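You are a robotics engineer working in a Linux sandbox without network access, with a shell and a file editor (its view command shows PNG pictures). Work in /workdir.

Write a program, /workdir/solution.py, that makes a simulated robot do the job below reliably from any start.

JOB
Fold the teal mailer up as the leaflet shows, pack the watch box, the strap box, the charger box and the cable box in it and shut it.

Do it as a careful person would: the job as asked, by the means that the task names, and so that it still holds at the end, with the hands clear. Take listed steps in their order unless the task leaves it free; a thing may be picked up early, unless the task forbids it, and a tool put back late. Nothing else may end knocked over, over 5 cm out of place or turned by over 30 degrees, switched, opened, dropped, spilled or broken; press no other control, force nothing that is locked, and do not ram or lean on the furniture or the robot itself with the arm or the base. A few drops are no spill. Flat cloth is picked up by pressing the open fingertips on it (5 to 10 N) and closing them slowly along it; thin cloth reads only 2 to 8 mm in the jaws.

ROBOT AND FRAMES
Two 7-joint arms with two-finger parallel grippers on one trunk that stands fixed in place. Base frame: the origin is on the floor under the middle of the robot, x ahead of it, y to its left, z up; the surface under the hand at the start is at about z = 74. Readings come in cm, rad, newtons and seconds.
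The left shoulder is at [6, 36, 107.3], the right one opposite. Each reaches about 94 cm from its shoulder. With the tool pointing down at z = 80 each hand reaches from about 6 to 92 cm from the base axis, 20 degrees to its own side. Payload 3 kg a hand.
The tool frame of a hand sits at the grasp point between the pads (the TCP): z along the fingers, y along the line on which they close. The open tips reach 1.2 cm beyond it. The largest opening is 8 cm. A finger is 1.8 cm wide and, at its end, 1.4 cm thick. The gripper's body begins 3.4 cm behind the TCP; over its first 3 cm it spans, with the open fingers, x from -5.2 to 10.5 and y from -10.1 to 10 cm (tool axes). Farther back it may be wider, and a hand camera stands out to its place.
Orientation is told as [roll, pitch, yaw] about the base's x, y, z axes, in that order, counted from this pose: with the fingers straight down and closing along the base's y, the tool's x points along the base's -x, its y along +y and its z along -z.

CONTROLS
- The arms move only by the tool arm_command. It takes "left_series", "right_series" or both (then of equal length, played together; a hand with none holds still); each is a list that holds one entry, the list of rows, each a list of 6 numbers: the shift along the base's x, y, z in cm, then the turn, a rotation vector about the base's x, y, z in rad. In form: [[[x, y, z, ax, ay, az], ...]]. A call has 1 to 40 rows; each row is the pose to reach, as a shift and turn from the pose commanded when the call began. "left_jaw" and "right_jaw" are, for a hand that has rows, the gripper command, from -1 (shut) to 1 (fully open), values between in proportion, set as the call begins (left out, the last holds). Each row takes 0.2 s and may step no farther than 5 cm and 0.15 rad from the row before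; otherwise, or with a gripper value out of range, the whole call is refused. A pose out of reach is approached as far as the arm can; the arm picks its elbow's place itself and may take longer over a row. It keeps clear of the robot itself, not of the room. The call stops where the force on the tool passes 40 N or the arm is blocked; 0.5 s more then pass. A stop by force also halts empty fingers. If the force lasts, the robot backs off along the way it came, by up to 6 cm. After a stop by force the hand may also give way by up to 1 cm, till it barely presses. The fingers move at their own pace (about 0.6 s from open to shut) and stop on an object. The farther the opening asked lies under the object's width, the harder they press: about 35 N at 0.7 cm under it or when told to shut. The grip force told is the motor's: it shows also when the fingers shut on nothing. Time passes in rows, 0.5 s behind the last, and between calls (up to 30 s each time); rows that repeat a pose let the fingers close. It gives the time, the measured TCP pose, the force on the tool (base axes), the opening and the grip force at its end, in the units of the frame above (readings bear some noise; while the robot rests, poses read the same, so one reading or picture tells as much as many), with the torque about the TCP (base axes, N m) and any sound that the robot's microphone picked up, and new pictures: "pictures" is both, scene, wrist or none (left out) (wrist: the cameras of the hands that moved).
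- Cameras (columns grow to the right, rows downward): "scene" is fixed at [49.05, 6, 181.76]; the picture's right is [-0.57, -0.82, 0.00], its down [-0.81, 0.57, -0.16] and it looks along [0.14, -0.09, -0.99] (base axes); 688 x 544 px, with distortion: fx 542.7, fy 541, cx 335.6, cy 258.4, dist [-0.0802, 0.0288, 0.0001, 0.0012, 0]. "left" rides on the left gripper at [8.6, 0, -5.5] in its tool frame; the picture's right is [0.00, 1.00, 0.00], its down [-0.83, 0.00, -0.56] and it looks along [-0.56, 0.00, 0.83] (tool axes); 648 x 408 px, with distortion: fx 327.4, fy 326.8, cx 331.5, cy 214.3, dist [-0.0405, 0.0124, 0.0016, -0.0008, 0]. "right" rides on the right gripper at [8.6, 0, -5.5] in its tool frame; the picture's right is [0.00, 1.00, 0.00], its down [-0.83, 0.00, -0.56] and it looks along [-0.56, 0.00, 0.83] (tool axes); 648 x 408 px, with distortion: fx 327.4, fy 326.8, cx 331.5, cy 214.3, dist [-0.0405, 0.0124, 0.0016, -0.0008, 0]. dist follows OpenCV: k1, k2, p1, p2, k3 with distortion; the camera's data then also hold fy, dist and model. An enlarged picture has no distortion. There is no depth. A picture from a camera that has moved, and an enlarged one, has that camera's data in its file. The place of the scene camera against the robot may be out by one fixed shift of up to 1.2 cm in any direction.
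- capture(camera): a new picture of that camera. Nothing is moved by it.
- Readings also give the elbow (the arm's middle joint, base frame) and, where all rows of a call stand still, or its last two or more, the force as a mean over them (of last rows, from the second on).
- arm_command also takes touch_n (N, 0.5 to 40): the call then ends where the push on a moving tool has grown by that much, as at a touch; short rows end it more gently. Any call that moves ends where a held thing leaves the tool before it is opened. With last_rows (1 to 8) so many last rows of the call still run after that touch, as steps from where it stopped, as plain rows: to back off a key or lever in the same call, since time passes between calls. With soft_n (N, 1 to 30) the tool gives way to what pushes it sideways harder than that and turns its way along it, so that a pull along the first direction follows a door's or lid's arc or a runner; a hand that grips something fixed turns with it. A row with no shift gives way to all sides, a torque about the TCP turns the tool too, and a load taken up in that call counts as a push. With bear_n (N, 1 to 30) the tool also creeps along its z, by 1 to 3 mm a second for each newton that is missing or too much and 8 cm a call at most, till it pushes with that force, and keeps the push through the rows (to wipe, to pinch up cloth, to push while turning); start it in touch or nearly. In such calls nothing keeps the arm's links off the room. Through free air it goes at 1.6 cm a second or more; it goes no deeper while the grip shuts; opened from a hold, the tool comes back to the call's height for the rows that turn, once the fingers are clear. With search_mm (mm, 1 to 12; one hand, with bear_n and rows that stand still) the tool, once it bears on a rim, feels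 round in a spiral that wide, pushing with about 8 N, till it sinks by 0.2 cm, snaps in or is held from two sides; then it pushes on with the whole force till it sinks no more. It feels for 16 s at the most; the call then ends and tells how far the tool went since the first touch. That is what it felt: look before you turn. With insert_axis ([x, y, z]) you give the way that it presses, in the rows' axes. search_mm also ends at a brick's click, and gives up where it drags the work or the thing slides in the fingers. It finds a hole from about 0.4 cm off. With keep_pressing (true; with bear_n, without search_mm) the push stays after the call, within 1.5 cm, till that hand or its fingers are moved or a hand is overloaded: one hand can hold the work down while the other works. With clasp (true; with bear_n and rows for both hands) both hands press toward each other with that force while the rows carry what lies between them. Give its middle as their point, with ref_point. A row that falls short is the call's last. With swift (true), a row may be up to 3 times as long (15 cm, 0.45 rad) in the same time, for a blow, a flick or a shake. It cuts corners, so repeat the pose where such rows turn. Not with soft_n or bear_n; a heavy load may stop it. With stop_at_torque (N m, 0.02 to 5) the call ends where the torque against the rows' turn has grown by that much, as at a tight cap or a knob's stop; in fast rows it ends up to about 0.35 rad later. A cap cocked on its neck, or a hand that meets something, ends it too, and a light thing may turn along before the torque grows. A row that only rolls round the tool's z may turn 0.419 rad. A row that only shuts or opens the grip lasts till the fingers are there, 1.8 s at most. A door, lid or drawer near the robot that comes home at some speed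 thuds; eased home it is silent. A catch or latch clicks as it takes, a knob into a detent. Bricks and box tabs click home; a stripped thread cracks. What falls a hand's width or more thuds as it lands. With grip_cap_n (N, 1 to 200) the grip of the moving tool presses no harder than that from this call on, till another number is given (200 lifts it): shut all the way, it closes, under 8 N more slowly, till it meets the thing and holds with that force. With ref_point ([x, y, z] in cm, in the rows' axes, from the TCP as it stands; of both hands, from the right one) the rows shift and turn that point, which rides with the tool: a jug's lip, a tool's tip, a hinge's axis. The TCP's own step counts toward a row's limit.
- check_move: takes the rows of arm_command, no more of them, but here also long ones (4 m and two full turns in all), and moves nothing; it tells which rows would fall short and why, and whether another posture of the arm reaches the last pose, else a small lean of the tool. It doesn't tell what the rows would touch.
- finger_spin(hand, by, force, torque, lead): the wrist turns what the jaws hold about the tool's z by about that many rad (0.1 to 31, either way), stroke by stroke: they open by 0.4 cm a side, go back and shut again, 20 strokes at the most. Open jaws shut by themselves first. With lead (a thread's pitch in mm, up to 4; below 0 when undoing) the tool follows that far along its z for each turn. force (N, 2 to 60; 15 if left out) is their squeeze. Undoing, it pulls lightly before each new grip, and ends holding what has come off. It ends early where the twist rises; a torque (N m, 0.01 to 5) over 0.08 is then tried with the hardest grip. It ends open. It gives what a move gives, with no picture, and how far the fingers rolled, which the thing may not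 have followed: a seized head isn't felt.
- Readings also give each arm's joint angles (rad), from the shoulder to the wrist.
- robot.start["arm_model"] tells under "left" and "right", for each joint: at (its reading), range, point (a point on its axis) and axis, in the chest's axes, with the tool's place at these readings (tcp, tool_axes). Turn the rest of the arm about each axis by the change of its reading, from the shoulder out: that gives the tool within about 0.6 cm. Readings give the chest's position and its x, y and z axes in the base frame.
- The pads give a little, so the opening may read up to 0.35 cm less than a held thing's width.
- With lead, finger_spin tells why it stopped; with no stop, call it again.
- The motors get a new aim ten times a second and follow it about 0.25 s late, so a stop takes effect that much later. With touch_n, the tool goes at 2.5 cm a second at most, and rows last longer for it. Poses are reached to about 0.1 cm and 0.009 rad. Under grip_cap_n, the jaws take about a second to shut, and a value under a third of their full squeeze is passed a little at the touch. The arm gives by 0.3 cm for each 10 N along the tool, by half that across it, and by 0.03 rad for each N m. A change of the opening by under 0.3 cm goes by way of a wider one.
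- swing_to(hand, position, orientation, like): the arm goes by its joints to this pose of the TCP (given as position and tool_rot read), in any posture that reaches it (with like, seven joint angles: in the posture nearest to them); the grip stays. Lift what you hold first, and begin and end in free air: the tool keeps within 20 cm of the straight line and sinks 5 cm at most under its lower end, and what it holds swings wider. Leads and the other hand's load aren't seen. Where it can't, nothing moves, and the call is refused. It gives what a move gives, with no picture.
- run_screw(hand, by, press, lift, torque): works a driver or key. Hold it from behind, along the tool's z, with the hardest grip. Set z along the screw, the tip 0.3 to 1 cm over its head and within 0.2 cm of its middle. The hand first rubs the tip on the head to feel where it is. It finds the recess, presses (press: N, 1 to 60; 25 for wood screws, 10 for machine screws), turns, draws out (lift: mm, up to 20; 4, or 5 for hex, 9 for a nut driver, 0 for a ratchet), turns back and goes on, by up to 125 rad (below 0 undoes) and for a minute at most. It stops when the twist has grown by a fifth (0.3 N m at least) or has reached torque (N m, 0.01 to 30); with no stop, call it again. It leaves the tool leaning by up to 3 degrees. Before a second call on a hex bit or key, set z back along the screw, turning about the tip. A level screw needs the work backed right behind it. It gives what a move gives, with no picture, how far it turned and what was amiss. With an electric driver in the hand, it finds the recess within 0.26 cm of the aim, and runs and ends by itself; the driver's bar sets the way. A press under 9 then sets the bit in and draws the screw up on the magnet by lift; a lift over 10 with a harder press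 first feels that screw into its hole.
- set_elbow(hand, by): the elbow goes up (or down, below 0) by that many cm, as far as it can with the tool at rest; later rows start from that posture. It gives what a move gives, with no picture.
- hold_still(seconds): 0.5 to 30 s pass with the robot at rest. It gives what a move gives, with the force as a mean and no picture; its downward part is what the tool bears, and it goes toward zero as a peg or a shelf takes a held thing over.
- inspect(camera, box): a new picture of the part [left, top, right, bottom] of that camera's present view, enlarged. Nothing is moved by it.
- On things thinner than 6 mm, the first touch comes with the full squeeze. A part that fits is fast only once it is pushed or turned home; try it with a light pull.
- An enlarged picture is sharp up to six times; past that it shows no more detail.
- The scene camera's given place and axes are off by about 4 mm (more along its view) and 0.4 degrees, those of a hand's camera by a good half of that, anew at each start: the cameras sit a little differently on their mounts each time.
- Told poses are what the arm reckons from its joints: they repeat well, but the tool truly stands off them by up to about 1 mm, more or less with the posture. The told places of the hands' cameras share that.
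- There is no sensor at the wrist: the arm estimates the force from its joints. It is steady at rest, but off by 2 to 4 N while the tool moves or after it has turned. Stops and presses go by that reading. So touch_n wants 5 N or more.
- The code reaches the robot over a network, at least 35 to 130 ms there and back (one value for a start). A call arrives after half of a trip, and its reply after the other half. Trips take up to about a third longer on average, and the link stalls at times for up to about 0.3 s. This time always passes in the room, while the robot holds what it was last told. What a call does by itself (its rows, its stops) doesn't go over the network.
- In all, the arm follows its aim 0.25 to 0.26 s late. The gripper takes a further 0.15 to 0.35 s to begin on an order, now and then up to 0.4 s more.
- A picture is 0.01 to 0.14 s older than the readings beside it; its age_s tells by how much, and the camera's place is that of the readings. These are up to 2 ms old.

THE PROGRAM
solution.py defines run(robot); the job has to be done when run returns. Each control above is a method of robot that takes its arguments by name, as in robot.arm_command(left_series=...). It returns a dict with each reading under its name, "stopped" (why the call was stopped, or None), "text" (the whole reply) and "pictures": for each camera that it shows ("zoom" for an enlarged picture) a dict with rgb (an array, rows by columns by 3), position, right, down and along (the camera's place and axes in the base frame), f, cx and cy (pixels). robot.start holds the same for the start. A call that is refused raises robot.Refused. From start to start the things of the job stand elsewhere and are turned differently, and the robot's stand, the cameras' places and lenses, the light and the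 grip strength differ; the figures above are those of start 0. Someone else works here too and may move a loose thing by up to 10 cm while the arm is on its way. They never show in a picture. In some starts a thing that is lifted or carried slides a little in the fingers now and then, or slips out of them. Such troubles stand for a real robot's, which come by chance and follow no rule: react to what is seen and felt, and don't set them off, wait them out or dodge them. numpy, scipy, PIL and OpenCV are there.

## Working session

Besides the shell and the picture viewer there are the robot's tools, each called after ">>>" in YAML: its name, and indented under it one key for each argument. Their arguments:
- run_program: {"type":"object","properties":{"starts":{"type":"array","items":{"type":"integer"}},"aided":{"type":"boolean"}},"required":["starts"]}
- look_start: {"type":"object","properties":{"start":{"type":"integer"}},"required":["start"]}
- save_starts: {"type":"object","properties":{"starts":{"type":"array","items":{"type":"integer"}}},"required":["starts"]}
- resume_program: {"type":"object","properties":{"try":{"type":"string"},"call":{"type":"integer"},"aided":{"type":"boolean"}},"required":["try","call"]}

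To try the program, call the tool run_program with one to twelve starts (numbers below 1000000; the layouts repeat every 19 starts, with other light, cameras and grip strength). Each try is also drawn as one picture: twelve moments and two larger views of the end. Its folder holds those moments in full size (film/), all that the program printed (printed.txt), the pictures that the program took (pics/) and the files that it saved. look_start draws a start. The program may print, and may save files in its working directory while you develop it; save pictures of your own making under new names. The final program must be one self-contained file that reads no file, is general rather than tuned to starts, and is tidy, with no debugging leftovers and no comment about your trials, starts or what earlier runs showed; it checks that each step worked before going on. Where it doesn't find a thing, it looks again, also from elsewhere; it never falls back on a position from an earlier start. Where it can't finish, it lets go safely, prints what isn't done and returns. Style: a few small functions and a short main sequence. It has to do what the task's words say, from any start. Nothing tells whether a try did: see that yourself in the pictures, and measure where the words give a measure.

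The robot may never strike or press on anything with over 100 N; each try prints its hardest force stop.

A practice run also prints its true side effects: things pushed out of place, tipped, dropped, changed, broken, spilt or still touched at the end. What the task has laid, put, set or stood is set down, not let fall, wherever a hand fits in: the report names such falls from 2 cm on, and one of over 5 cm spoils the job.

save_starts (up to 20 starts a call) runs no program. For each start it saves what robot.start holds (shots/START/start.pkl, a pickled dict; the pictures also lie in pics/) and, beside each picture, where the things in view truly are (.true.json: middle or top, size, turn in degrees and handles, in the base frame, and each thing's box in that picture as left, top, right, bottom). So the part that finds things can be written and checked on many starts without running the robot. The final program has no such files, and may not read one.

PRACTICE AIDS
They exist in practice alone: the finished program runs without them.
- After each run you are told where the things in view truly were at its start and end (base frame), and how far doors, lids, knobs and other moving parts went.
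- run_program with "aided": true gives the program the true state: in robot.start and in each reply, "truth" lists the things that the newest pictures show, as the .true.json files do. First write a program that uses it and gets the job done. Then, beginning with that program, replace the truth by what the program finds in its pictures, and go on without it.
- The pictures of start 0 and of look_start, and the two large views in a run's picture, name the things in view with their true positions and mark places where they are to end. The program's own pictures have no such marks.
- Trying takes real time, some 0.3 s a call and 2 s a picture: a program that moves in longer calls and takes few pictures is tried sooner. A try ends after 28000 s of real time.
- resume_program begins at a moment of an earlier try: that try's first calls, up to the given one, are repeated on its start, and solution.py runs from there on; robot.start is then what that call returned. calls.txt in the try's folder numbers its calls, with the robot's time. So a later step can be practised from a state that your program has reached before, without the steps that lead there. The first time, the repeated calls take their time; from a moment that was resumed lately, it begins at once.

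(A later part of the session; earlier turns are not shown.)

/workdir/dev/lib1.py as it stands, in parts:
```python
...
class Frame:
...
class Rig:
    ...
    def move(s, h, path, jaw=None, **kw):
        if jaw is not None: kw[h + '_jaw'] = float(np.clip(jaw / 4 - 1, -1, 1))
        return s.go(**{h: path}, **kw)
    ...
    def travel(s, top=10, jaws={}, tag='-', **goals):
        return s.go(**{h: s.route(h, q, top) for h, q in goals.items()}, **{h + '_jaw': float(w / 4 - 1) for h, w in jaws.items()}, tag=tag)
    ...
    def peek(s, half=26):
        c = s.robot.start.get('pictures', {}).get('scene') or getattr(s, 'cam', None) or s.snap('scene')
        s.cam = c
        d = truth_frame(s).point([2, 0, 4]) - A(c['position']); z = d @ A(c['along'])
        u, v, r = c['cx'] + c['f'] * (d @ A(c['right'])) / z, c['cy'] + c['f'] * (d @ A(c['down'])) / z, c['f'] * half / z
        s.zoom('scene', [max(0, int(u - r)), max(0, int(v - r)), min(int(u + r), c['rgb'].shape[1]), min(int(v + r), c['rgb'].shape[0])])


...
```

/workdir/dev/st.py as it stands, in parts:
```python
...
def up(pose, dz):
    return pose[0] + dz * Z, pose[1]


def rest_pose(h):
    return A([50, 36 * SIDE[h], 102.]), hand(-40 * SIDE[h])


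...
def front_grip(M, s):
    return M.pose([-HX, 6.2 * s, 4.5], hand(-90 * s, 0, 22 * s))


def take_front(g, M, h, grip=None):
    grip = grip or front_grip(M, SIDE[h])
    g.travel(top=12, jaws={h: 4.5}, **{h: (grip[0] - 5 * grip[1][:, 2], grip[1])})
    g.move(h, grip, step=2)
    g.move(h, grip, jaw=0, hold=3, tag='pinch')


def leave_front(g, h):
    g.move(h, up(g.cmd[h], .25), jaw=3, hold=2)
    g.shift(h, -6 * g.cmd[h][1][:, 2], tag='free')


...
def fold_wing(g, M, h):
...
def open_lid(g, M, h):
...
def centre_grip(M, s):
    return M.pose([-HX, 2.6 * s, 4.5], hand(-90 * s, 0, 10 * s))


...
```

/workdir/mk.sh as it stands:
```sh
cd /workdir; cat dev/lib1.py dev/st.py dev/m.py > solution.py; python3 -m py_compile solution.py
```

```bash
cd /workdir; cat dev/lib1.py; cat dev/st.py; cat dev/m.py
```

```text
import json, re
import cv2
import numpy as np
from scipy.spatial.transform import Rotation as Rot

A = np.array
X, Y, Z = np.eye(3)
DOWN = np.diag([-1., 1., -1.])
SIDE = {'left': 1, 'right': -1}
OTHER = {'left': 'right', 'right': 'left'}
TIP = 1.22
TABLE = 74.0
SHORT = {'left':'L','right':'R','inner':'in','outer':'out','wall':'','front':'f','back':'b','ear':'E','lid':'lid','wing':'W','top':'top','tuck':'tuck','flap':''}


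class Trouble(Exception):
    pass


def sind(a): return np.sin(np.radians(a))
def cosd(a): return np.cos(np.radians(a))
def unit(v): return A(v, float) / np.linalg.norm(v)
def turn(axis, deg): return Rot.from_rotvec(np.radians(deg) * unit(axis)).as_matrix()


def hand(yaw=0, x=0, y=0):
    """Tool turned by yaw, its wrist then leaning by x and y degrees toward +x and +y."""
    lean = np.hypot(x, y)
    return (turn([-y, x, 0], lean) if lean else np.eye(3)) @ turn(Z, yaw) @ DOWN


def split(R, h):
    """The arguments of hand() that give R, with the yaw inside the wrist's range."""
    up = -R[:, 2]
    lean = np.degrees(np.arccos(np.clip(up[2], -1, 1)))
    x, y = lean * up[:2] / max(np.hypot(*up[:2]), 1e-9)
    flat = hand(0, x, y) @ DOWN
    flat = flat.T @ R @ DOWN
    middle = -70 * SIDE[h]
    return A([(np.degrees(np.arctan2(flat[1, 0], flat[0, 0])) - middle + 180) % 360 - 180 + middle, x, y])


def tip_corner(R, way, gap=0):
    """The corner of the fingertips (tool frame) that lies farthest along way."""
    corners = A([[a, b, TIP] for a in (-.9, .9) for b in (-1.4 - gap / 2, 1.4 + gap / 2)])
    depth = corners @ R.T @ way
    return corners[depth > depth.max() - .02].mean(0)


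class Frame:
    def __init__(self, x, y, yaw):
        self.origin, self.yaw, self.R = A([x, y, TABLE]), yaw, turn(Z, yaw)

    def point(self, p):
        return self.origin + A(p, float) @ self.R.T

    def pose(self, p, R, tool_point=(0, 0, 0)):
        return self.point(A(p, float) - R @ A(tool_point, float)), self.R @ R


class Rig:
    strict = True
    def __init__(s, robot):
        s.robot = robot; s.last = robot.start; s.cmd = {}; s.n = 0; s.ang = {}
        s.f = open('log.txt', 'w')
        for h in SIDE: s.sync(h)
    def log(s, *a):
        print(*a, file=s.f, flush=True)
    def pose(s, h):
        return A(s.last[h + '_position'], float), Rot.from_euler('xyz', s.last[h + '_tool_rot']).as_matrix() @ DOWN
    def sync(s, h): s.cmd[h] = s.pose(h)
    def note(s, tag, hands):
        r = s.last; s.n += 1
        t = f"#{s.n} {tag} t={r.get('time'):.1f}"
        M = truth_frame(s)
        for h in hands:
            t += f" {h[0].upper()} p={np.round((A(r[h+'_position']) - M.origin) @ M.R, 2).tolist()} F={np.round(A(r[h+'_force']) @ M.R).astype(int).tolist()}" + (f" w={r[h+'_width']}" if r[h+'_width'] > .05 else '')
        bad = ''
        if r.get('stopped'): bad += ' STOP:' + str(r['stopped'])[:90]
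        for l in r['text'].split('\n'):
            if 'sound' in l or 'short' in l or 'heard' in l or 'click' in l: bad += ' |' + l[:190]
        tr = r.get('truth') or []; old = dict(s.ang)
        t += bad + ' || '
        for x in tr:
            if 'now' in x:
                k = ''.join(SHORT.get(w, w) for w in x['name'].split()[2:])
                if abs(x['now'] - s.ang.get(k, 0)) > 1.5: t += f"{k}={x['now']:.0f} "; s.ang[k] = x['now']
        for x in tr:
            if x['name'] == 'teal mailer': t += f"M={x['centre'][0]},{x['centre'][1]},{x['yaw']+90:.0f}" + (f" tilt{x['tilt']}" if x["tilt"] else "")
        if tag != '-' or bad: s.log(t)
        else: s.ang = old
    def go(s, left=None, right=None, step=4.0, hold=0, tag='-', **kw):
        paths = {h: (p if isinstance(p, list) else [p]) for h, p in (('left', left), ('right', right)) if p is not None}
        n = max(map(len, paths.values()))
        knots = {h: [s.cmd[h]] + p + [p[-1]] * (n - len(p)) for h, p in paths.items()}
        spin = {h: [Rot.from_matrix(b[1] @ a[1].T).as_rotvec() for a, b in zip(k, k[1:])] for h, k in knots.items()}
        size = [max(max(np.linalg.norm(k[i + 1][0] - k[i][0]), np.linalg.norm(spin[h][i]) * max(step, 1) / .13) for h, k in knots.items()) + 1e-6 for i in range(n)]
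        ends = np.r_[0, np.cumsum(size)]
        m = 1
        while True:
            pace = np.minimum(step, .5 * np.minimum(np.arange(1, m + 1) * 2, np.arange(m, 0, -1) ** 1.5))
            if pace.sum() >= ends[-1]: break
            m += 1
        rows = {h: [] for h in paths}
        for u in np.interp(np.cumsum(pace) / pace.sum() * ends[-1], ends, np.arange(n + 1)):
            i = min(int(u), n - 1); f = u - i
            for h, k in knots.items():
                rows[h].append((k[i][0] + f * (k[i + 1][0] - k[i][0]), Rot.from_rotvec(f * spin[h][i]).as_matrix() @ k[i][1]))
        for h in rows: rows[h] += [rows[h][-1]] * hold
        for i in range(0, len(next(iter(rows.values()))), 40):
            ser = {h + '_series': [[[*map(float, p - s.cmd[h][0]), *map(float, Rot.from_matrix(R @ s.cmd[h][1].T).as_rotvec())] for p, R in r[i:i + 40]]] for h, r in rows.items()}
            s.last = s.robot.arm_command(**ser, **kw)
            s.note(tag, list(paths))
            for h, r in rows.items():
                s.cmd[h] = r[i:i + 40][-1]
                if s.last['stopped'] or 'bear_n' in kw or 'soft_n' in kw or 'short by' in s.last['text']: s.sync(h)
            miss = [float(a) > .4 or float(b) > .05 for a, b in re.findall(r'short by ([\d.]+) cm and ([\d.]+) rad', s.last['text'])]
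            if (s.last['stopped'] and 'touch_n' not in kw and 'left the tool' not in s.last['stopped'] or any(miss)) and s.strict: raise Trouble('stop')
            if s.last['stopped']: break
        return s.last
    def move(s, h, path, jaw=None, **kw):
        if jaw is not None: kw[h + '_jaw'] = float(np.clip(jaw / 4 - 1, -1, 1))
        return s.go(**{h: path}, **kw)
    def route(s, h, goal, top):
        (p, R), (q, S) = s.cmd[h], goal
        a, b = split(R, h), split(S, h)
        z = max(p[2], q[2], TABLE + top)
        knots = [(A([*(p + u * (q - p))[:2], z]), hand(*(a + u * (b - a)))) for u in np.linspace(0, 1, 7)]
        return knots + [goal]
    def travel(s, top=10, jaws={}, tag='-', **goals):
        return s.go(**{h: s.route(h, q, top) for h, q in goals.items()}, **{h + '_jaw': float(w / 4 - 1) for h, w in jaws.items()}, tag=tag)
    def check(s, tag='', **paths):
        ser = {}
        n = max(len(p) for p in paths.values())
        for h, p in paths.items():
            p = p + [p[-1]] * (n - len(p))
            ser[h + '_series'] = [[[*map(float, q - s.cmd[h][0]), *map(float, Rot.from_matrix(R @ s.cmd[h][1].T).as_rotvec())] for q, R in p]]
        try: t = s.robot.check_move(**ser)['text']
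        except s.robot.Refused as e: t = 'REFUSED ' + str(e)
        s.n += 1; s.log('CHECK', tag, t.replace('\n', ' | ')[:600])
    def shift(s, h, d, **kw):
        return s.move(h, (s.cmd[h][0] + A(d), s.cmd[h][1]), **kw)
    def still(s, t, tag='-'):
        s.last = s.robot.hold_still(seconds=t); s.note(tag, []); return s.last
    def snap(s, cam):
        r = s.robot.capture(camera=cam); s.n += 1; return r['pictures'][cam]
    def zoom(s, cam, box):
        r = s.robot.inspect(camera=cam, box=box); s.n += 1; return r['pictures']['zoom']
    def peek(s, half=26):
        c = s.robot.start.get('pictures', {}).get('scene') or getattr(s, 'cam', None) or s.snap('scene')
        s.cam = c
        d = truth_frame(s).point([2, 0, 4]) - A(c['position']); z = d @ A(c['along'])
        u, v, r = c['cx'] + c['f'] * (d @ A(c['right'])) / z, c['cy'] + c['f'] * (d @ A(c['down'])) / z, c['f'] * half / z
        s.zoom('scene', [max(0, int(u - r)), max(0, int(v - r)), min(int(u + r), c['rgb'].shape[1]), min(int(v + r), c['rgb'].shape[0])])


def truth_frame(g):
    for t in g.last.get('truth') or []:
        if t['name'] == 'teal mailer': g.M = Frame(*t['centre'][:2], t['yaw'] + 90)
    return getattr(g, 'M', Frame(0, 0, 0))


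def run(robot):
    g = Rig(robot)
    try: main(g)
    except Trouble as e: g.log('HALT', e); g.peek()


HX, HY, WALL, CARD, MID = 5.65, 9.3, 5.8, .28, .14


def up(pose, dz):
    return pose[0] + dz * Z, pose[1]


def rest_pose(h):
    return A([50, 36 * SIDE[h], 102.]), hand(-40 * SIDE[h])


GRIPS = [((0, 18.5), (0, -18.5)), ((24.8, 0), (-8.3, 0)), ((18, 10.6), (-8.3, -11.3)), ((18, -10.6), (-8.3, 11.3))]


def plan_stroke(M, goal, front=49):
    """The two spots to press and their tracks for the longest stroke toward the goal."""
    hub, best = A([5, 0, 0]), None
    spin = (goal.yaw - M.yaw + 180) % 360 - 180
    for share in np.linspace(1, .1, 10):
        for pair in GRIPS + [p[::-1] for p in GRIPS]:
            left, right = (A([M.point(hub) + u * (goal.point(hub) - M.point(hub)) + turn(Z, M.yaw + u * share * spin) @ ([*p, CARD] - hub)
                              for u in np.linspace(0, 1, 9)]) for p in pair)
            room = min(min(left[:, 0].min(), right[:, 0].min()) - front - 1.5, (left - right)[:, 1].min() - 22,
                       77 - np.hypot(*(left[:, :2] - [6, 36]).T).max(), 77 - np.hypot(*(right[:, :2] - [6, -36]).T).max())
            score = 10 * min(room, 0) + 10 * share + .1 * room
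            if best is None or score > best[0]:
                best = score, dict(left=left, right=right)
    return best[1]


def drag_stroke(g, M, goal, front):
    paths = {}
    for h, track in plan_stroke(M, goal, front).items():
        R = hand(-83 * SIDE[h], -8, 14 * SIDE[h])
        paths[h] = [(p - R @ tip_corner(R, -Z), R) for p in track]
    g.travel(top=6, jaws={'left': 0, 'right': 0}, **{h: up(p[0], 1.5) for h, p in paths.items()})
    g.go(**{h: up(p[0], -.3) for h, p in paths.items()}, step=1, tag='press')
    g.go(**{h: [up(q, -.3) for q in p[1:]] for h, p in paths.items()}, step=.8, tag='drag')
    g.go(**{h: up(g.cmd[h], 4) for h in SIDE}, tag='lifted')


def hold_down(g, h, M, spot, R, force=15, gap=0, top=10, height=CARD):
    pose = M.pose([*spot, CARD], R, tip_corner(R, -Z, gap))
    g.travel(top=top, jaws={h: gap}, **{h: up(pose, height + 1.5)})
    g.move(h, up(pose, .25), step=.7)
    g.move(h, g.cmd[h], hold=6, bear_n=force, insert_axis=[0, 0, -1], keep_pressing=True, tag='hold')


def let_go(g, h, dz=4):
    g.shift(h, dz * Z, step=2, tag='off')
    g.sync(h)


def press_pose(M, hinge, along, normal, r, R):
    """The fingertips' leading corner on the outer face of a panel, r from its crease."""
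    return M.pose(A(hinge, float) + r * along - MID * normal, R, tip_corner(R, normal))


def arc(a, b, n=6):
    return np.linspace(a, b, n)


def edge_pose(M, hinge, reach, a, y, lean, depth, feed):
    """The left finger's side against the front edge of a part that stands at angle a, its tip depth below it."""
    edge = A([hinge - reach * cosd(a) - MID * sind(a) + feed, y, reach * sind(a) + MID * (1 - cosd(a))])
    return M.pose(edge, hand(0, -lean), (-.9, 0, TIP - depth))


def tilt_base(g, M):
    hold_down(g, 'right', M, (7, -1), hand(0, 20, -10), force=13)
    lift = lambda a, feed=.4: edge_pose(M, HX, 2 * HX + WALL, a, 3, 20, 2.6, feed)
    g.travel(top=6, jaws={'left': 0}, left=up(lift(0, -1), 4))
    g.move('left', [lift(0, -1), lift(0)], step=1.5, tag='edge')
    g.move('left', [lift(a) for a in arc(0, 42, 8)], step=2, tag='lift')
    g.move('left', [lift(a, f) for a, f in ((34, .3), (26, 0), (20, -1.5), (20, -4))], step=2, tag='lower')
    g.shift('right', 1.8 * Z, step=.3, tag='off')
    g.sync('right')


def fold_front(g, M):
    hold_down(g, 'right', M, (-1.3, -2), hand(0, 45, -8), force=16)
    def push(a, feed=.5):
        if a <= 70:
            return edge_pose(M, -HX, WALL, a, 3, 20, np.interp(a, [0, 30, 70], [2.6, 2.6, 1.1]), feed)
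        spot = [-HX - 4.7 * cosd(a) - MID * sind(a) + feed * sind(a), 3, MID + 4.7 * sind(a) - MID * cosd(a) + .4 * feed * cosd(a)]
        return M.pose(spot, hand(0, -np.interp(a, [70, 120], [20, 30])), (-.9, 0, TIP))
    g.travel(top=6, left=up(push(0, -1), 4))
    g.move('left', [push(0, -1), push(0)], step=1.5, tag='edge')
    g.move('left', [push(a) for a in arc(0, 70, 8)], step=1, tag='70')
    g.move('left', [push(a) for a in arc(80, 140, 7)], step=1, tag='140')
    g.still(6, 'held')
    g.move('left', [push(a, 0) for a in arc(130, 80, 6)] + [push(70, -2), up(push(70, -2), 5)], step=1.5, tag='back')


def back_pose(M, a, feed=.1):
    """The right finger behind the back wall or lid when they stand at angle a."""
    along, normal = A([cosd(a), 0, sind(a)]), A([-sind(a), 0, cosd(a)])
    r = np.interp(a, [90, 100, 120, 135, 145], [21.9, 19.5, 12.5, 7.5, 5])
    spot = [HX, 2, MID] + r * along - MID * normal - feed * X - np.interp(a, [90, 100], [2.3, 0]) * Z
    R = hand(0, np.interp(a, [90, 120, 145, 160], [0, 33, 25, 10]))
    return M.pose(spot, R, (.9, 0, TIP))


def fold_back(g, M):
    hold_down(g, 'left', M, (0, 18), hand(-90, 0, 16), force=15, gap=6.5)
    let_go(g, 'right')
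    push = lambda a, feed=.1: back_pose(M, a, feed)
    g.travel(top=10, right=up(push(13, -1.2), 5))
    g.move('right', [push(13, -1.2), push(13, -.2)], step=1.5, tag='edge')
    g.move('right', [push(a, .3) for a in arc(20, 90, 8)], step=2.5, tag='90')
    g.move('right', [push(a) for a in arc(100, 135, 8)], step=2.5, tag='135')
    g.move('right', [push(a) for a in arc(140, 152, 3)], step=1, tag='152')
    g.still(6, 'held')
    g.move('right', [push(a) for a in arc(145, 90, 12)] + [push(75, -2), up(push(75, -2), 5)], step=3, tag='back')
    let_go(g, 'left')


def front_grip(M, s):
    return M.pose([-HX, 6.2 * s, 4.5], hand(-90 * s, 0, 22 * s))


def take_front(g, M, h, grip=None):
    grip = grip or front_grip(M, SIDE[h])
    g.travel(top=12, jaws={h: 4.5}, **{h: (grip[0] - 5 * grip[1][:, 2], grip[1])})
    g.move(h, grip, step=2)
    g.move(h, grip, jaw=0, hold=3, tag='pinch')


def leave_front(g, h):
    g.move(h, up(g.cmd[h], .25), jaw=3, hold=2)
    g.shift(h, -6 * g.cmd[h][1][:, 2], tag='free')


def carry(g, h, M, goal):
    g.move(h, [up(front_grip(Frame(*(A([*M.origin[:2], M.yaw]) * (1 - u) + u * A([*goal.origin[:2], goal.yaw]))), SIDE[h]), .1)
               for u in arc(0, 1)], step=1.5, tag='carried')
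    g.move(h, up(front_grip(goal, SIDE[h]), -.25), step=1, tag='pressed')


def corner(R, way, lo=-1.4, hi=1.4):
    """The place (tool frame) where a fingertip that spans lo to hi in y meets a plane ahead of it."""
    points = A([[x, y, z] for x in (-.9, .9) for y in (lo, hi) for z in (0, TIP)])
    weight = np.exp(points @ R.T @ way / .12)
    return weight @ points / weight.sum()


def ear_pose(M, s, e, a, gap=0):
    """The finger that has turned the ear on side s of the front (e = -1) or back (e = 1) wall by a."""
    along, normal = A([-e * sind(a), s * cosd(a), 0]), A([-e * cosd(a), -s * sind(a), 0])
    spot = A([e * HX, 9 * s, 3]) + (4 + .15 * e) * along - MID * normal
    if e < 0:
        R = hand(s * np.interp(a, [100, 150], [0, 25]), 0, 15 * s)
        return M.pose(spot, R, corner(R, normal))
    yaw, x, y = (np.interp(a, [0, 70, 132], v) for v in ([145, 93, 10], [30, 8, -22], [17, 35, 30]))
    R = hand(-s * yaw, x, s * y)
    return M.pose(spot, R, corner(R, normal, s * gap / 2, s * (gap / 2 + 1.4)))


def away(pose, d):
    return pose[0] - d * pose[1][:, 2], pose[1]


def fold_ears(g, M, h):
    s = SIDE[h]
    start = ear_pose(M, s, 1, -32, 7.6)
    g.travel(top=24, jaws={h: 7.6}, **{h: away(start, 9)})
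    g.move(h, start, step=2, tag='at ear')
    g.move(h, [ear_pose(M, s, 1, a, 7.6) for a in arc(-15, 40, 5)], step=1.5, tag='bE40')
    g.move(h, [ear_pose(M, s, 1, a, 2.5) for a in arc(55, 132, 7)], jaw=2.5, step=1.5, tag='bE132')
    g.still(6, 'held')
    g.move(h, [ear_pose(M, s, 1, a, 2.5) for a in arc(120, 60, 5)] + [away(ear_pose(M, s, 1, 60, 2.5), 7)], step=2, tag='back')
    start = ear_pose(M, s, -1, -28)
    g.travel(top=9, jaws={h: 0}, **{h: start})
    g.move(h, [ear_pose(M, s, -1, a) for a in arc(-10, 146, 12)], step=1.5, tag='fE146')
    g.still(6, 'held')
    g.move(h, [ear_pose(M, s, -1, a) for a in arc(130, 70, 5)] + [up(ear_pose(M, s, -1, 70), 5)], step=2, tag='back')


def tipped(M, pose, s, a):
    """The pose when the mailer is lifted a little and tipped about the edge of its base opposite to side s."""
    R, pivot = turn(M.R @ X, s * a), M.point([0, -s * HY, 0])
    return pivot + R @ (pose[0] - pivot) + (.11 * a - .25) * Z, R @ pose[1]


def lift_pose(M, s, a, tip=0, feed=.5):
    """The finger's side under the free edge of the side panel that stands at a while the base is tipped."""
    u = np.clip((a - 48) / 22, 0, 1)
    R = hand(-90 * s * (1 - u), 0, s * (28 - 8 * u))
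    inward = R.T @ [0, -s, 0]
    side = np.clip(inward * 4, -1, 1) * [.9, 1.4, 0] + [0, 0, TIP - 2.6 + 1.1 * u]
    return M.pose([-.8 * u, s * (2 * HY * cosd(tip) - HY + 12.08 * cosd(a) + MID * sind(a) - feed),
                   2 * HY * sind(tip) + 12.08 * sind(a)], R, side)


def roll_side(g, M, h):
    s, holder = SIDE[h], OTHER[h]
    grip = front_grip(M, -s)
    def finger(y, z, lean, gap=0, inset=1.4, depth=0):
        return M.pose([-.8, s * y, z], hand(0, 0, lean * s), (0, -s * (gap / 2 + inset), TIP - depth))
    g.travel(top=24, jaws={h: 0}, **{h: lift_pose(M, s, 7, 10, -2.5)})
    g.move(holder, [tipped(M, grip, s, a) for a in arc(0, 11, 3)], step=1, tag='tipped')
    g.move(h, lift_pose(M, s, 7, 10), step=1, tag='edge')
    g.move(h, [lift_pose(M, s, a, 10) for a in (16, 25)], step=1, tag='25')
    g.go(**{holder: [tipped(M, grip, s, t) for t in (7, 3.5, 0)], h: [lift_pose(M, s, a, t) for a, t in ((33, 7), (41, 3.5), (48, 0))]}, step=1, tag='48')
    g.move(h, [lift_pose(M, s, a) for a in arc(52, 70, 6)], step=1.5, tag='70')
    g.move(h, [finger(HY + 10.6 * cosd(a) - .2, 10.6 * sind(a), 20) for a in (80, 90)], step=1.5, tag='90')
    lock_side(g, M, h)


def lock_side(g, M, h):
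    s = SIDE[h]
    def finger(y, z, lean, gap=0, inset=1.4):
        return M.pose([-.8, s * y, z], hand(0, 0, lean * s), (0, -s * (gap / 2 + inset), TIP))
    def bend(b, gap):
        return finger(HY - 4.7 * sind(b) + MID * cosd(b) - .3, 5.94 + 4.7 * cosd(b) + MID * sind(b), 20 * max(0, 1 - b / 70), gap)
    g.move(h, [bend(b, 4.6) for b in arc(25, 70, 4)], jaw=4.6, step=1.5, tag='b70')
    g.move(h, [finger(5.2, z, 0, 4.6, 0) for z in (6.5, 3.6)] + [finger(6.5, 2.3, 0, 4.6, 0)], step=1, tag='b150')
    def press(y, gap, done):
        for _ in range(10):
            g.move(h, finger(y, min(g.pose(h)[0][2] - TABLE - TIP, 1.9) - 1.4, 0, gap, 0), step=.4, hold=10, tag='press')
            if done():
                return True
    press(6.5, 4.6, lambda: g.pose(h)[0][2] < TABLE + 2.9)
    g.move(h, [finger(6.5, 2, 0, 4.6, 0), finger(7.6, 2, 0, 2.4, 0)], jaw=2.4, step=1, tag='b165')
    g.move(h, finger(8.52, 2, 0, .92, 0), jaw=.8, step=1, hold=6, tag='squeeze')
    press(8.52, .92, lambda: 'click' in str(g.last.get('heard')))
    g.move(h, finger(7.6, 1.7, 0, 2.8, 0), jaw=3.5, hold=3, tag='open')
    press(7.6, 2.8, lambda: g.pose(h)[0][2] < TABLE + 2.72)
    g.shift(h, 7 * Z, tag='up')


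def nudge_lid(g, M, h):
    s = SIDE[h]
    push = lambda x: M.pose([x, 11 * s, 12.5], hand(-90 * s, 0, 25 * s), (0, -1.4 * s, TIP))
    g.travel(top=24, jaws={h: 0}, **{h: push(12)})
    g.move(h, push(4.6), step=1.5, hold=3, tag='nudged')
    g.move(h, push(8), step=2, tag='off')


def wing_pose(M, s, a, gap=6.5):
    """The front finger that has turned the lid's wing by a; the rear finger stays behind the lid."""
    along, normal = A([-sind(a), s * cosd(a), 0]), A([-cosd(a), -s * sind(a), 0])
    R = hand(-90 * s, 0, 72 * s)
    return M.pose(A([HX + .3, 8.2 * s, 11.3]) + 3.9 * along - MID * normal, R, corner(R, normal, -s * gap / 2, -s * (gap / 2 + 1.4)))


def fold_wing(g, M, h):
    s = SIDE[h]
    start = wing_pose(M, s, -30)
    g.travel(top=24, jaws={h: 6.5}, **{h: away(start, 6)})
    g.move(h, start, step=2, tag='at wing')
    for a0, a1 in ((-10, 40), (55, 90), (105, 135)):
        g.move(h, [wing_pose(M, s, a) for a in arc(a0, a1, 4)], step=1.5, tag=f'W{a1}')
    g.move(h, M.pose([HX, 5.3 * s, 11.3], hand(-90 * s, 0, 72 * s), (0, 0, TIP)), jaw=1.05, step=1.5, hold=4, tag='squeezed')
    g.still(5, 'held')
    g.move(h, [wing_pose(M, s, a) for a in arc(135, 80, 4)] + [away(wing_pose(M, s, 80), 7)], jaw=6.5, step=1.5, tag='back')


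def flap_pose(M, s, a, tilt):
    """The grip on the flap, tilted forward, while the lid leans back by a."""
    T = turn(Y, -tilt)
    return M.pose(A([HX + .3 + 10.9 * sind(a), 4.3 * s, WALL + MID + 10.9 * cosd(a)]) + 2.5 * T[:, 2], T @ hand(-90 * s, 0, 10 * s))


def open_lid(g, M, h):
    s = SIDE[h]
    g.travel(top=27, jaws={h: 6}, **{h: away(flap_pose(M, s, 0, 0), 5)})
    g.move(h, flap_pose(M, s, 0, 0), step=2)
    g.move(h, g.cmd[h], jaw=0, hold=4, tag='pinch')
    for a0, a1 in ((5, 20), (30, 50), (60, 80), (90, 104)):
        g.move(h, [flap_pose(M, s, a, np.interp(a, [0, 15, 104], [0, 12, 0])) for a in arc(a0, a1, 3)], step=1.5, tag=f'lid{a1}')
    g.still(6, 'held')
    g.move(h, [flap_pose(M, s, a, 0) for a in arc(95, 60, 4)], step=1.5, tag='back')
    g.move(h, g.cmd[h], jaw=6, hold=3)
    g.move(h, away(g.cmd[h], 6), tag='free')


def centre_grip(M, s):
    return M.pose([-HX, 2.6 * s, 4.5], hand(-90 * s, 0, 10 * s))


PLACES = {'strap': (-1.35, 0, 3.1, 90, 6), 'charger': (2.75, 3, 3, 0, 0), 'cable': (2.75, -3, 3, 0, 0), 'watch': (.8, 0, 4.3, 90, 10)}


def pack(g, M, name, x, y, yaw, width, height):
    h = 'left' if y > 0 else 'right'
    s = SIDE[h]
    px, py, pz, turned, lean = PLACES[name]
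    yaw = (yaw + 90 + turned * s) % 180 - 90 - turned * s
    grip = A([x, y, TABLE + height - 1.05 + TIP]), hand(yaw)
    g.travel(top=24, jaws={h: min(8, width + 3)}, **{h: up(grip, 3)})
    g.move(h, grip, step=1.5)
    g.move(h, grip, jaw=0, hold=5, tag='grip')
    g.move(h, up(grip, 4), hold=5, tag='lifted')
    goal = M.pose([px, py, pz], hand(-turned * s, -lean))
    g.travel(top=24, **{h: up(goal, 6)})
    g.move(h, goal, step=1.2, tag='down')
    g.move(h, goal, jaw=width + .6, hold=4, tag='released')
    g.move(h, up(goal, 8), step=2, tag='up')
    g.travel(top=24, **{h: rest_pose(h)})

def main(g):
    M = Frame(60, 0, 0)
    nudge_lid(g, M, 'left')
    roll_side(g, M, 'left')
    take_front(g, M, 'left')
    leave_front(g, 'right')
    roll_side(g, M, 'right')
    open_lid(g, M, 'right')
    g.travel(right=rest_pose('right'), tag='rest')
    g.peek(16)
```

```bash
cd /workdir; cat > dev/m.py <<'EOF'

def main(g):
    M = Frame(60, 0, 0)
    g.cmd['left'] = up(front_grip(M, 1), -.25)
    fold_wing(g, M, 'right')
    g.peek(16)
    leave_front(g, 'left')
    g.travel(top=24, left=rest_pose('left'))
    take_front(g, M, 'right', centre_grip(M, -1))
    g.move('right', up(g.cmd['right'], -.25), step=1, tag='pressed')
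    fold_wing(g, M, 'left')
    g.peek(16)
    open_lid(g, M, 'left')
    leave_front(g, 'right')
    g.travel(top=24, left=rest_pose('left'), right=rest_pose('right'), tag='rest')
    g.peek(20)
EOF
sh mk.sh; cat lg.sh; cat mont.py; tail -20 runs/046_start13/calls.txt | cut -c1-200; sed -n 118,126p runs/046_start13/calls.txt | cut -c1-200
```

```text
d=$(ls -d /workdir/runs/* | tail -1); echo $d; sed -e 's/ r=\[[^]]*\]//g' -e 's/, /,/g' -e 's/ |[a-z_]*joint[^|]*//g' $d/log.txt | cut -c1-${1:-260}
import sys,cv2,glob,numpy as np,os
# usage: mont.py run cols width pattern...
run=sorted(glob.glob('runs/*'))[-1] if sys.argv[1]=='last' else glob.glob('runs/%s*'%sys.argv[1])[0]
cols=int(sys.argv[2]); W=int(sys.argv[3])
fs=[]
for p in sys.argv[4:]: fs+=sorted(glob.glob(os.path.join(run,p)))
fs=[f for f in fs if not os.path.basename(f).startswith('000_')]
ims=[]
for f in fs:
    im=cv2.imread(f); im=cv2.resize(im,(W,int(im.shape[0]*W/im.shape[1])),interpolation=cv2.INTER_AREA)
    cv2.putText(im,os.path.basename(f)[:-4],(4,16),0,.55,(0,255,255),2); ims.append(im)
rows=[]
for i in range(0,len(ims),cols):
    r=ims[i:i+cols]; H=max(x.shape[0] for x in r)
    r=[np.pad(x,((0,H-x.shape[0]),(0,0),(0,0))) for x in r]
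    while len(r)<cols: r.append(np.zeros_like(r[0]))
    rows.append(np.hstack(r))
cv2.imwrite('view/a.png',np.vstack(rows)); print(len(ims))
114 298.9 s arm_command
115 300.3 s arm_command
116 301.9 s arm_command
117 303.9 s arm_command
118 307.6 s arm_command
119 308.8 s arm_command
120 310.8 s arm_command
121 314.2 s arm_command
122 315.9 s arm_command
123 317.5 s arm_command
124 320.1 s arm_command
125 321.9 s arm_command
126 323.9 s arm_command
127 325.8 s arm_command
128 327.2 s arm_command
129 333.9 s hold_still
130 337.1 s arm_command
131 340.6 s arm_command
132 340.7 s capture
133 340.8 s inspect
118 307.6 s arm_command
119 308.8 s arm_command
120 310.8 s arm_command
121 314.2 s arm_command
122 315.9 s arm_command
123 317.5 s arm_command
124 320.1 s arm_command
125 321.9 s arm_command
126 323.9 s arm_command
```

>>> resume_program:
  try: "046_start13"
  call: 123
  aided: true

```text
start 13: the program ran to its end; ended at 351 s after 16 calls; force stops 1, the hardest at 43 N; side effects: post box right roll is still touched; picture: runs/047_start13/film.png
truly, at the start (base frame, cm): teal mailer middle [60.5, -2.0, 74.1], turned -90.0 degrees; watch box middle [64.2, 32.9, 74.9], turned 147.0 degrees; teal mailer inside top [60.9, -2.0, 74.3], turned -90.0 degrees; strap box middle [76.7, 32.1, 74.8], turned 120.0 degrees; charger box middle [56.8, -39.5, 74.9], turned 136.0 degrees; cable box middle [77.9, -34.1, 74.8], turned -60.0 degrees; teal mailer left front ear middle [52.1, 9.5, 74.1], turned to -0.0 degrees (shut 90.0, open 0.0); teal mailer left inner wall middle [60.5, 16.7, 74.1], turned to 0.0 degrees (shut 90.0, open 0.0); teal mailer left wall top middle [60.5, 13.5, 74.1], turned to 0.0 degrees (shut 90.0, open 0.0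); teal mailer left outer wall middle [60.5, 10.3, 74.1], turned to -0.0 degrees (shut 90.0, open 0.0); teal mailer right inner wall middle [60.5, -20.6, 74.1], turned to 0.0 degrees (shut 90.0, open 0.0); teal mailer right wall top middle [60.5, -17.5, 74.1], turned to 0.0 degrees (shut 90.0, open 0.0); teal mailer right front ear middle [52.1, -13.5, 74.1], turned to -0.0 degrees (shut 90.0, open 0.0); teal mailer right outer wall middle [60.5, -14.2, 74.1], turned to -0.0 degrees (shut 90.0, open 0.0); teal mailer front wall middle [52.0, -2.0, 74.1], turned to 0.0 degrees (shut 90.0, open 0.0); teal mailer left back ear middle [68.9, 9.5, 74.1], turned to 0.0 degrees (shut 90.0, open 0.0)
truly, at the end (base frame, cm): teal mailer middle [58.5, 6.8, 74.1], turned -92.0 degrees; watch box middle [64.2, 32.9, 74.9], turned 147.0 degrees; teal mailer inside top [58.9, 6.8, 74.3], turned -92.0 degrees; strap box middle [76.7, 32.1, 74.8], turned 120.0 degrees; charger box middle [56.8, -39.5, 74.9], turned 136.0 degrees; cable box middle [77.9, -34.1, 74.8], turned -60.0 degrees; teal mailer right wall top middle [58.2, -2.2, 80.0], turned to 83.9 degrees (shut 90.0, open 0.0); teal mailer right outer wall middle [58.2, -2.5, 77.1], turned to 89.6 degrees (shut 90.0, open 0.0); teal mailer right inner wall middle [58.2, -1.8, 77.2], turned to 95.3 degrees (shut 90.0, open 0.0); teal mailer right lid wing middle [61.7, -1.2, 85.5], turned to 97.3 degrees (shut 90.0, open 0.0); teal mailer front wall middle [52.8, 7.0, 77.0], turned to 89.7 degrees (shut 90.0, open 0.0); teal mailer lid middle [64.1, 6.7, 85.4], turned to 1.1 degrees (shut 90.0, open 0.0); teal mailer back wall middle [64.1, 6.6, 77.1], turned to 89.9 degrees (shut 90.0, open 0.0); teal mailer tuck flap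 middle [63.9, 6.7, 93.5], turned to 0.5 degrees (shut 90.0, open 0.0); teal mailer left wall top middle [58.7, 15.8, 80.0], turned to 79.6 degrees (shut 90.0, open 0.0); teal mailer left inner wall middle [58.7, 15.4, 77.2], turned to 99.5 degrees (shut 90.0, open 0.0)
truly, parts that move: teal mailer left front ear turns from 90 (shut) to 0 (open) degrees: -0 at the start, -0 to 90.1 on the way, 89.5 at the end; teal mailer left inner wall turns from 90 (shut) to 0 (open) degrees: 0 at the start, 0 to 110.8 on the way, 99.5 at the end; teal mailer left wall top turns from 90 (shut) to 0 (open) degrees: 0 at the start, -0.2 to 79.9 on the way, 79.6 at the end; teal mailer left outer wall turns from 90 (shut) to 0 (open) degrees: -0 at the start, -0 to 90.5 on the way, 89.6 at the end; teal mailer right inner wall turns from 90 (shut) to 0 (open) degrees: 0 at the start, 0 to 107.7 on the way, 95.3 at the end; teal mailer right wall top turns from 90 (shut) to 0 (open) degrees: 0 at the start, 0 to 83.9 on the way, 83.9 at the end; teal mailer right front ear turns from 90 (shut) to 0 (open) degrees: -0 at the start, -0 to 90.1 on the way, 89.5 at the end; teal mailer right outer wall turns from 90 (shut) to 0 (open) degrees: -0 at the start, -0 to 90.5 on the way, 89.6 at the end
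```

```bash
cd /workdir; sh lg.sh; python3 mont.py last 2 500 'pics/*zoom.png'
```

```text
/workdir/runs/047_start13
#2 at wing t=324.7 R p=[12.66,-11.31,11.92] F=[0,-1,0] w=6.53 || LfE=90 f=89 Lin=99 Ltop=80 Lout=90 LbE=90 RbE=89 b=84 M=60.1,0.0,0
#3 W40 t=326.3 R p=[8.52,-12.65,10.88] F=[2,-3,2] w=6.5 || RlidW=22 Rout=90 Rin=96 M=60.0,0.0,-1
#4 W90 t=327.7 R p=[6.09,-9.85,10.73] F=[1,-2,1] w=6.5 || RlidW=88 M=60.0,0.0,0
#5 W135 t=329.2 R p=[6.03,-7.23,10.85] F=[-3,-2,-1] w=6.53 || RlidW=133 lid=-2 M=60.2,0.1,1
#6 squeezed t=331.0 R p=[5.35,-6.7,11.59] F=[-2,-2,-1] w=1.1 || RlidW=165 M=60.2,0.1,1
#7 held t=336.6 || M=60.2,0.1,1
#8 back t=339.2 R p=[6.59,-17.15,12.91] F=[-2,1,-1] w=6.47 || RlidW=97 b=90 M=60.1,0.0,0
#12 free t=342.4 L p=[-5.71,8.5,10.06] F=[0,1,2] w=2.96 || Rtop=83 M=60.0,0.0,0
#15 - t=350.9 R p=[-3.42,-9.68,7.25] F=[0,-1,4] w=4.76 STOP:stopped in row 5 (right hand): the force on the tool passed its limit at 43 N (the reading || RfE=90 lid=1 M=58.5,6.8,-2
HALT stop
2
```

View /workdir/runs/047_start13/film.png

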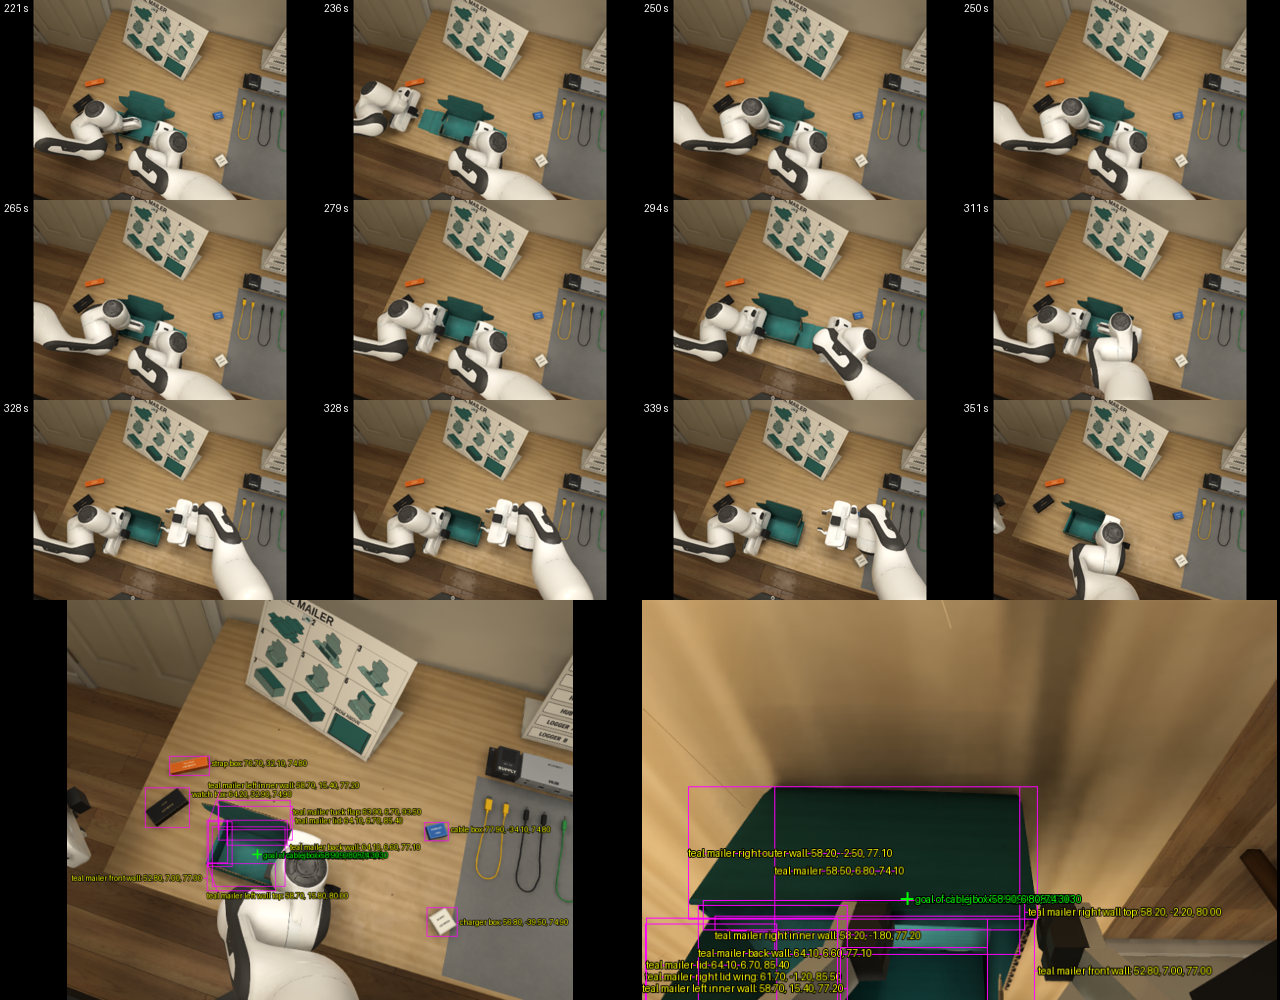

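```bash
cd /workdir
python3 - <<'EOF'
s=open('dev/st.py').read()
s=s.replace("def take_front(g, M, h, grip=None):","def take_front(g, M, h, grip=None, top=12):").replace("g.travel(top=12, jaws={h: 4.5}","g.travel(top=top, jaws={h: 4.5}")
open('dev/st.py','w').write(s)
EOF
cat > dev/m.py <<'EOF'

def main(g):
    M = Frame(60, 0, 0)
    leave_front(g, 'left')
    g.travel(top=24, left=rest_pose('left'))
    take_front(g, M, 'right', centre_grip(M, -1), 25)
    g.move('right', up(g.cmd['right'], -.25), step=1, tag='pressed')
    fold_wing(g, M, 'left')
    g.peek(16)
    open_lid(g, M, 'left')
    leave_front(g, 'right')
    g.travel(top=24, left=rest_pose('left'), right=rest_pose('right'), tag='rest')
    g.peek(20)
EOF
sh mk.sh; sed -n 129,134p runs/047_start13/calls.txt
```

```text
129 331.0 s arm_command
130 336.6 s hold_still
131 339.2 s arm_command
132 339.4 s capture
133 339.5 s inspect
134 340.7 s arm_command
```

>>> resume_program:
  try: "047_start13"
  call: 131
  aided: true

```text
start 13: the program ran to its end; ended at 409 s after 32 calls; force stops 0; side effects: none; picture: runs/048_start13/film.png
truly, at the start (base frame, cm): teal mailer middle [60.5, -2.0, 74.1], turned -90.0 degrees; watch box middle [64.2, 32.9, 74.9], turned 147.0 degrees; teal mailer inside top [60.9, -2.0, 74.3], turned -90.0 degrees; strap box middle [76.7, 32.1, 74.8], turned 120.0 degrees; charger box middle [56.8, -39.5, 74.9], turned 136.0 degrees; cable box middle [77.9, -34.1, 74.8], turned -60.0 degrees; teal mailer left front ear middle [52.1, 9.5, 74.1], turned to -0.0 degrees (shut 90.0, open 0.0); teal mailer left inner wall middle [60.5, 16.7, 74.1], turned to 0.0 degrees (shut 90.0, open 0.0); teal mailer left wall top middle [60.5, 13.5, 74.1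], turned to 0.0 degrees (shut 90.0, open 0.0); teal mailer left outer wall middle [60.5, 10.3, 74.1], turned to -0.0 degrees (shut 90.0, open 0.0); teal mailer right inner wall middle [60.5, -20.6, 74.1], turned to 0.0 degrees (shut 90.0, open 0.0); teal mailer right wall top middle [60.5, -17.5, 74.1], turned to 0.0 degrees (shut 90.0, open 0.0); teal mailer right front ear middle [52.1, -13.5, 74.1], turned to -0.0 degrees (shut 90.0, open 0.0); teal mailer right outer wall middle [60.5, -14.2, 74.1], turned to -0.0 degrees (shut 90.0, open 0.0); teal mailer front wall middle [52.0, -2.0, 74.1], turned to 0.0 degrees (shut 90.0, open 0.0); teal mailer left back ear middle [68.9, 9.5, 74.1], turned to 0.0 degrees (shut 90.0, open 0.0)
truly, at the end (base frame, cm): teal mailer middle [60.0, 0.0, 74.1], turned -90.0 degrees; watch box middle [64.2, 32.9, 74.9], turned 147.0 degrees; teal mailer inside top [60.4, 0.0, 74.3], turned -90.0 degrees; strap box middle [76.7, 32.1, 74.8], turned 120.0 degrees; charger box middle [56.8, -39.5, 74.9], turned 136.0 degrees; cable box middle [77.9, -34.1, 74.8], turned -60.0 degrees; teal mailer left wall top middle [60.0, 9.1, 80.0], turned to 79.3 degrees (shut 90.0, open 0.0); teal mailer right wall top middle [59.9, -9.0, 80.0], turned to 82.7 degrees (shut 90.0, open 0.0); teal mailer right front ear middle [56.8, -9.0, 76.9], turned to 89.5 degrees (shut 90.0, open 0.0); teal mailer left outer wall middle [60.0, 9.4, 77.1], turned to 89.6 degrees (shut 90.0, open 0.0); teal mailer right outer wall middle [59.9, -9.3, 77.1], turned to 89.5 degrees (shut 90.0, open 0.0); teal mailer left inner wall middle [60.0, 8.7, 77.2], turned to 99.9 degrees (shut 90.0, open 0.0); teal mailer right inner wall middle [59.9, -8.6, 77.2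], turned to 96.5 degrees (shut 90.0, open 0.0); teal mailer right lid wing middle [69.7, -8.0, 84.6], turned to 94.2 degrees (shut 90.0, open 0.0); teal mailer left lid wing middle [69.7, 7.9, 84.6], turned to 98.2 degrees (shut 90.0, open 0.0); teal mailer left back ear middle [63.3, 9.1, 77.1], turned to 89.5 degrees (shut 90.0, open 0.0)
truly, parts that move: teal mailer left front ear turns from 90 (shut) to 0 (open) degrees: -0 at the start, -0 to 89.5 on the way, 89.5 at the end; teal mailer left inner wall turns from 90 (shut) to 0 (open) degrees: 0 at the start, 0 to 99.9 on the way, 99.9 at the end; teal mailer left wall top turns from 90 (shut) to 0 (open) degrees: 0 at the start, 0 to 79.8 on the way, 79.3 at the end; teal mailer left outer wall turns from 90 (shut) to 0 (open) degrees: -0 at the start, -0 to 89.6 on the way, 89.6 at the end; teal mailer right inner wall turns from 90 (shut) to 0 (open) degrees: 0 at the start, 0 to 96.5 on the way, 96.5 at the end; teal mailer right wall top turns from 90 (shut) to 0 (open) degrees: 0 at the start, 0 to 82.8 on the way, 82.7 at the end; teal mailer right front ear turns from 90 (shut) to 0 (open) degrees: -0 at the start, -0 to 89.5 on the way, 89.5 at the end; teal mailer right outer wall turns from 90 (shut) to 0 (open) degrees: -0 at the start, -0 to 89.6 on the way, 89.5 at the end
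```

```bash
cd /workdir; sh lg.sh; python3 mont.py last 2 500 'pics/*zoom.png'
```

```text
/workdir/runs/048_start13
#2 free t=342.1 L p=[-5.78,8.42,10.08] F=[0,1,1] w=2.96 || Ltop=80 Lout=90 RlidW=97 f=90 Rtop=83 Rout=90 Rin=96 b=90 RfE=90 M=60.1,0.0,0
#6 pinch t=354.1 R p=[-5.68,-2.59,4.53] F=[0,-2,1] w=0.26 || RlidW=94 M=60.0,0.0,0
#7 pressed t=354.9 R p=[-5.67,-2.67,4.51] F=[-2,-2,6] w=0.26 || M=60.0,0.1,0
#9 at wing t=360.9 L p=[12.55,11.31,11.74] F=[-1,1,2] w=6.47 || M=60.0,0.0,0
#10 W40 t=362.5 L p=[8.08,12.68,10.69] F=[3,1,5] w=6.44 || LlidW=23 lid=8 M=60.0,0.1,0
#11 W90 t=363.9 L p=[5.88,9.82,10.53] F=[2,2,4] w=6.44 || LlidW=89 M=60.0,0.0,0 tilt1
#12 W135 t=365.4 L p=[5.95,7.18,10.6] F=[-1,0,2] w=6.47 || LlidW=134 lid=-2 M=60.1,-0.1,-1
#13 squeezed t=367.2 L p=[5.44,6.61,11.44] F=[-2,0,4] w=1.04 || LlidW=166 M=60.1,-0.1,0
#14 held t=372.8 || M=60.0,0.0,0
#15 back t=375.4 L p=[6.47,17.15,12.71] F=[0,-1,3] w=6.5 || LlidW=98 M=60.0,0.0,0
#20 pinch t=383.3 L p=[5.77,4.31,19.06] F=[-1,1,2] w=0.26 || LfE=90 Lin=100 M=60.0,0.0,0
#21 lid20 t=384.8 L p=[8.91,4.25,18.57] F=[-2,2,6] w=0.26 || tuck=26 lid=-9 b=83 M=60.1,0.0,0
#22 lid50 t=386.4 L p=[13.99,4.27,15.7] F=[3,0,9] w=0.26 || tuck=53 lid=-39 M=60.0,0.0,0
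#23 lid80 t=388.0 L p=[16.79,4.3,10.47] F=[6,2,7] w=0.26 || tuck=81 lid=-70 M=59.9,0.1,0
#24 lid104 t=389.6 L p=[16.86,4.36,5.71] F=[4,4,4] w=0.26 || tuck=102 lid=-97 M=59.8,0.1,0
#25 held t=396.2 || M=59.8,0.1,0
#26 back t=398.3 L p=[15.46,4.33,13.68] F=[2,3,3] w=0.26 || tuck=59 lid=-55 b=86 M=59.8,0.0,0
#28 free t=401.9 L p=[15.28,5.36,19.5] F=[0,0,2] w=6.0 || M=60.0,0.0,0
#30 free t=404.7 R p=[-5.63,-3.68,10.46] F=[1,-1,-2] w=2.96 || M=60.0,0.0,0
#31 rest t=408.9 L p=[-10.2,36.06,27.72] F=[0,1,0] w=6.0 R p=[-10.01,-36.0,27.99] F=[2,1,2] w=2.96 || M=60.0,0.0,0
2
```

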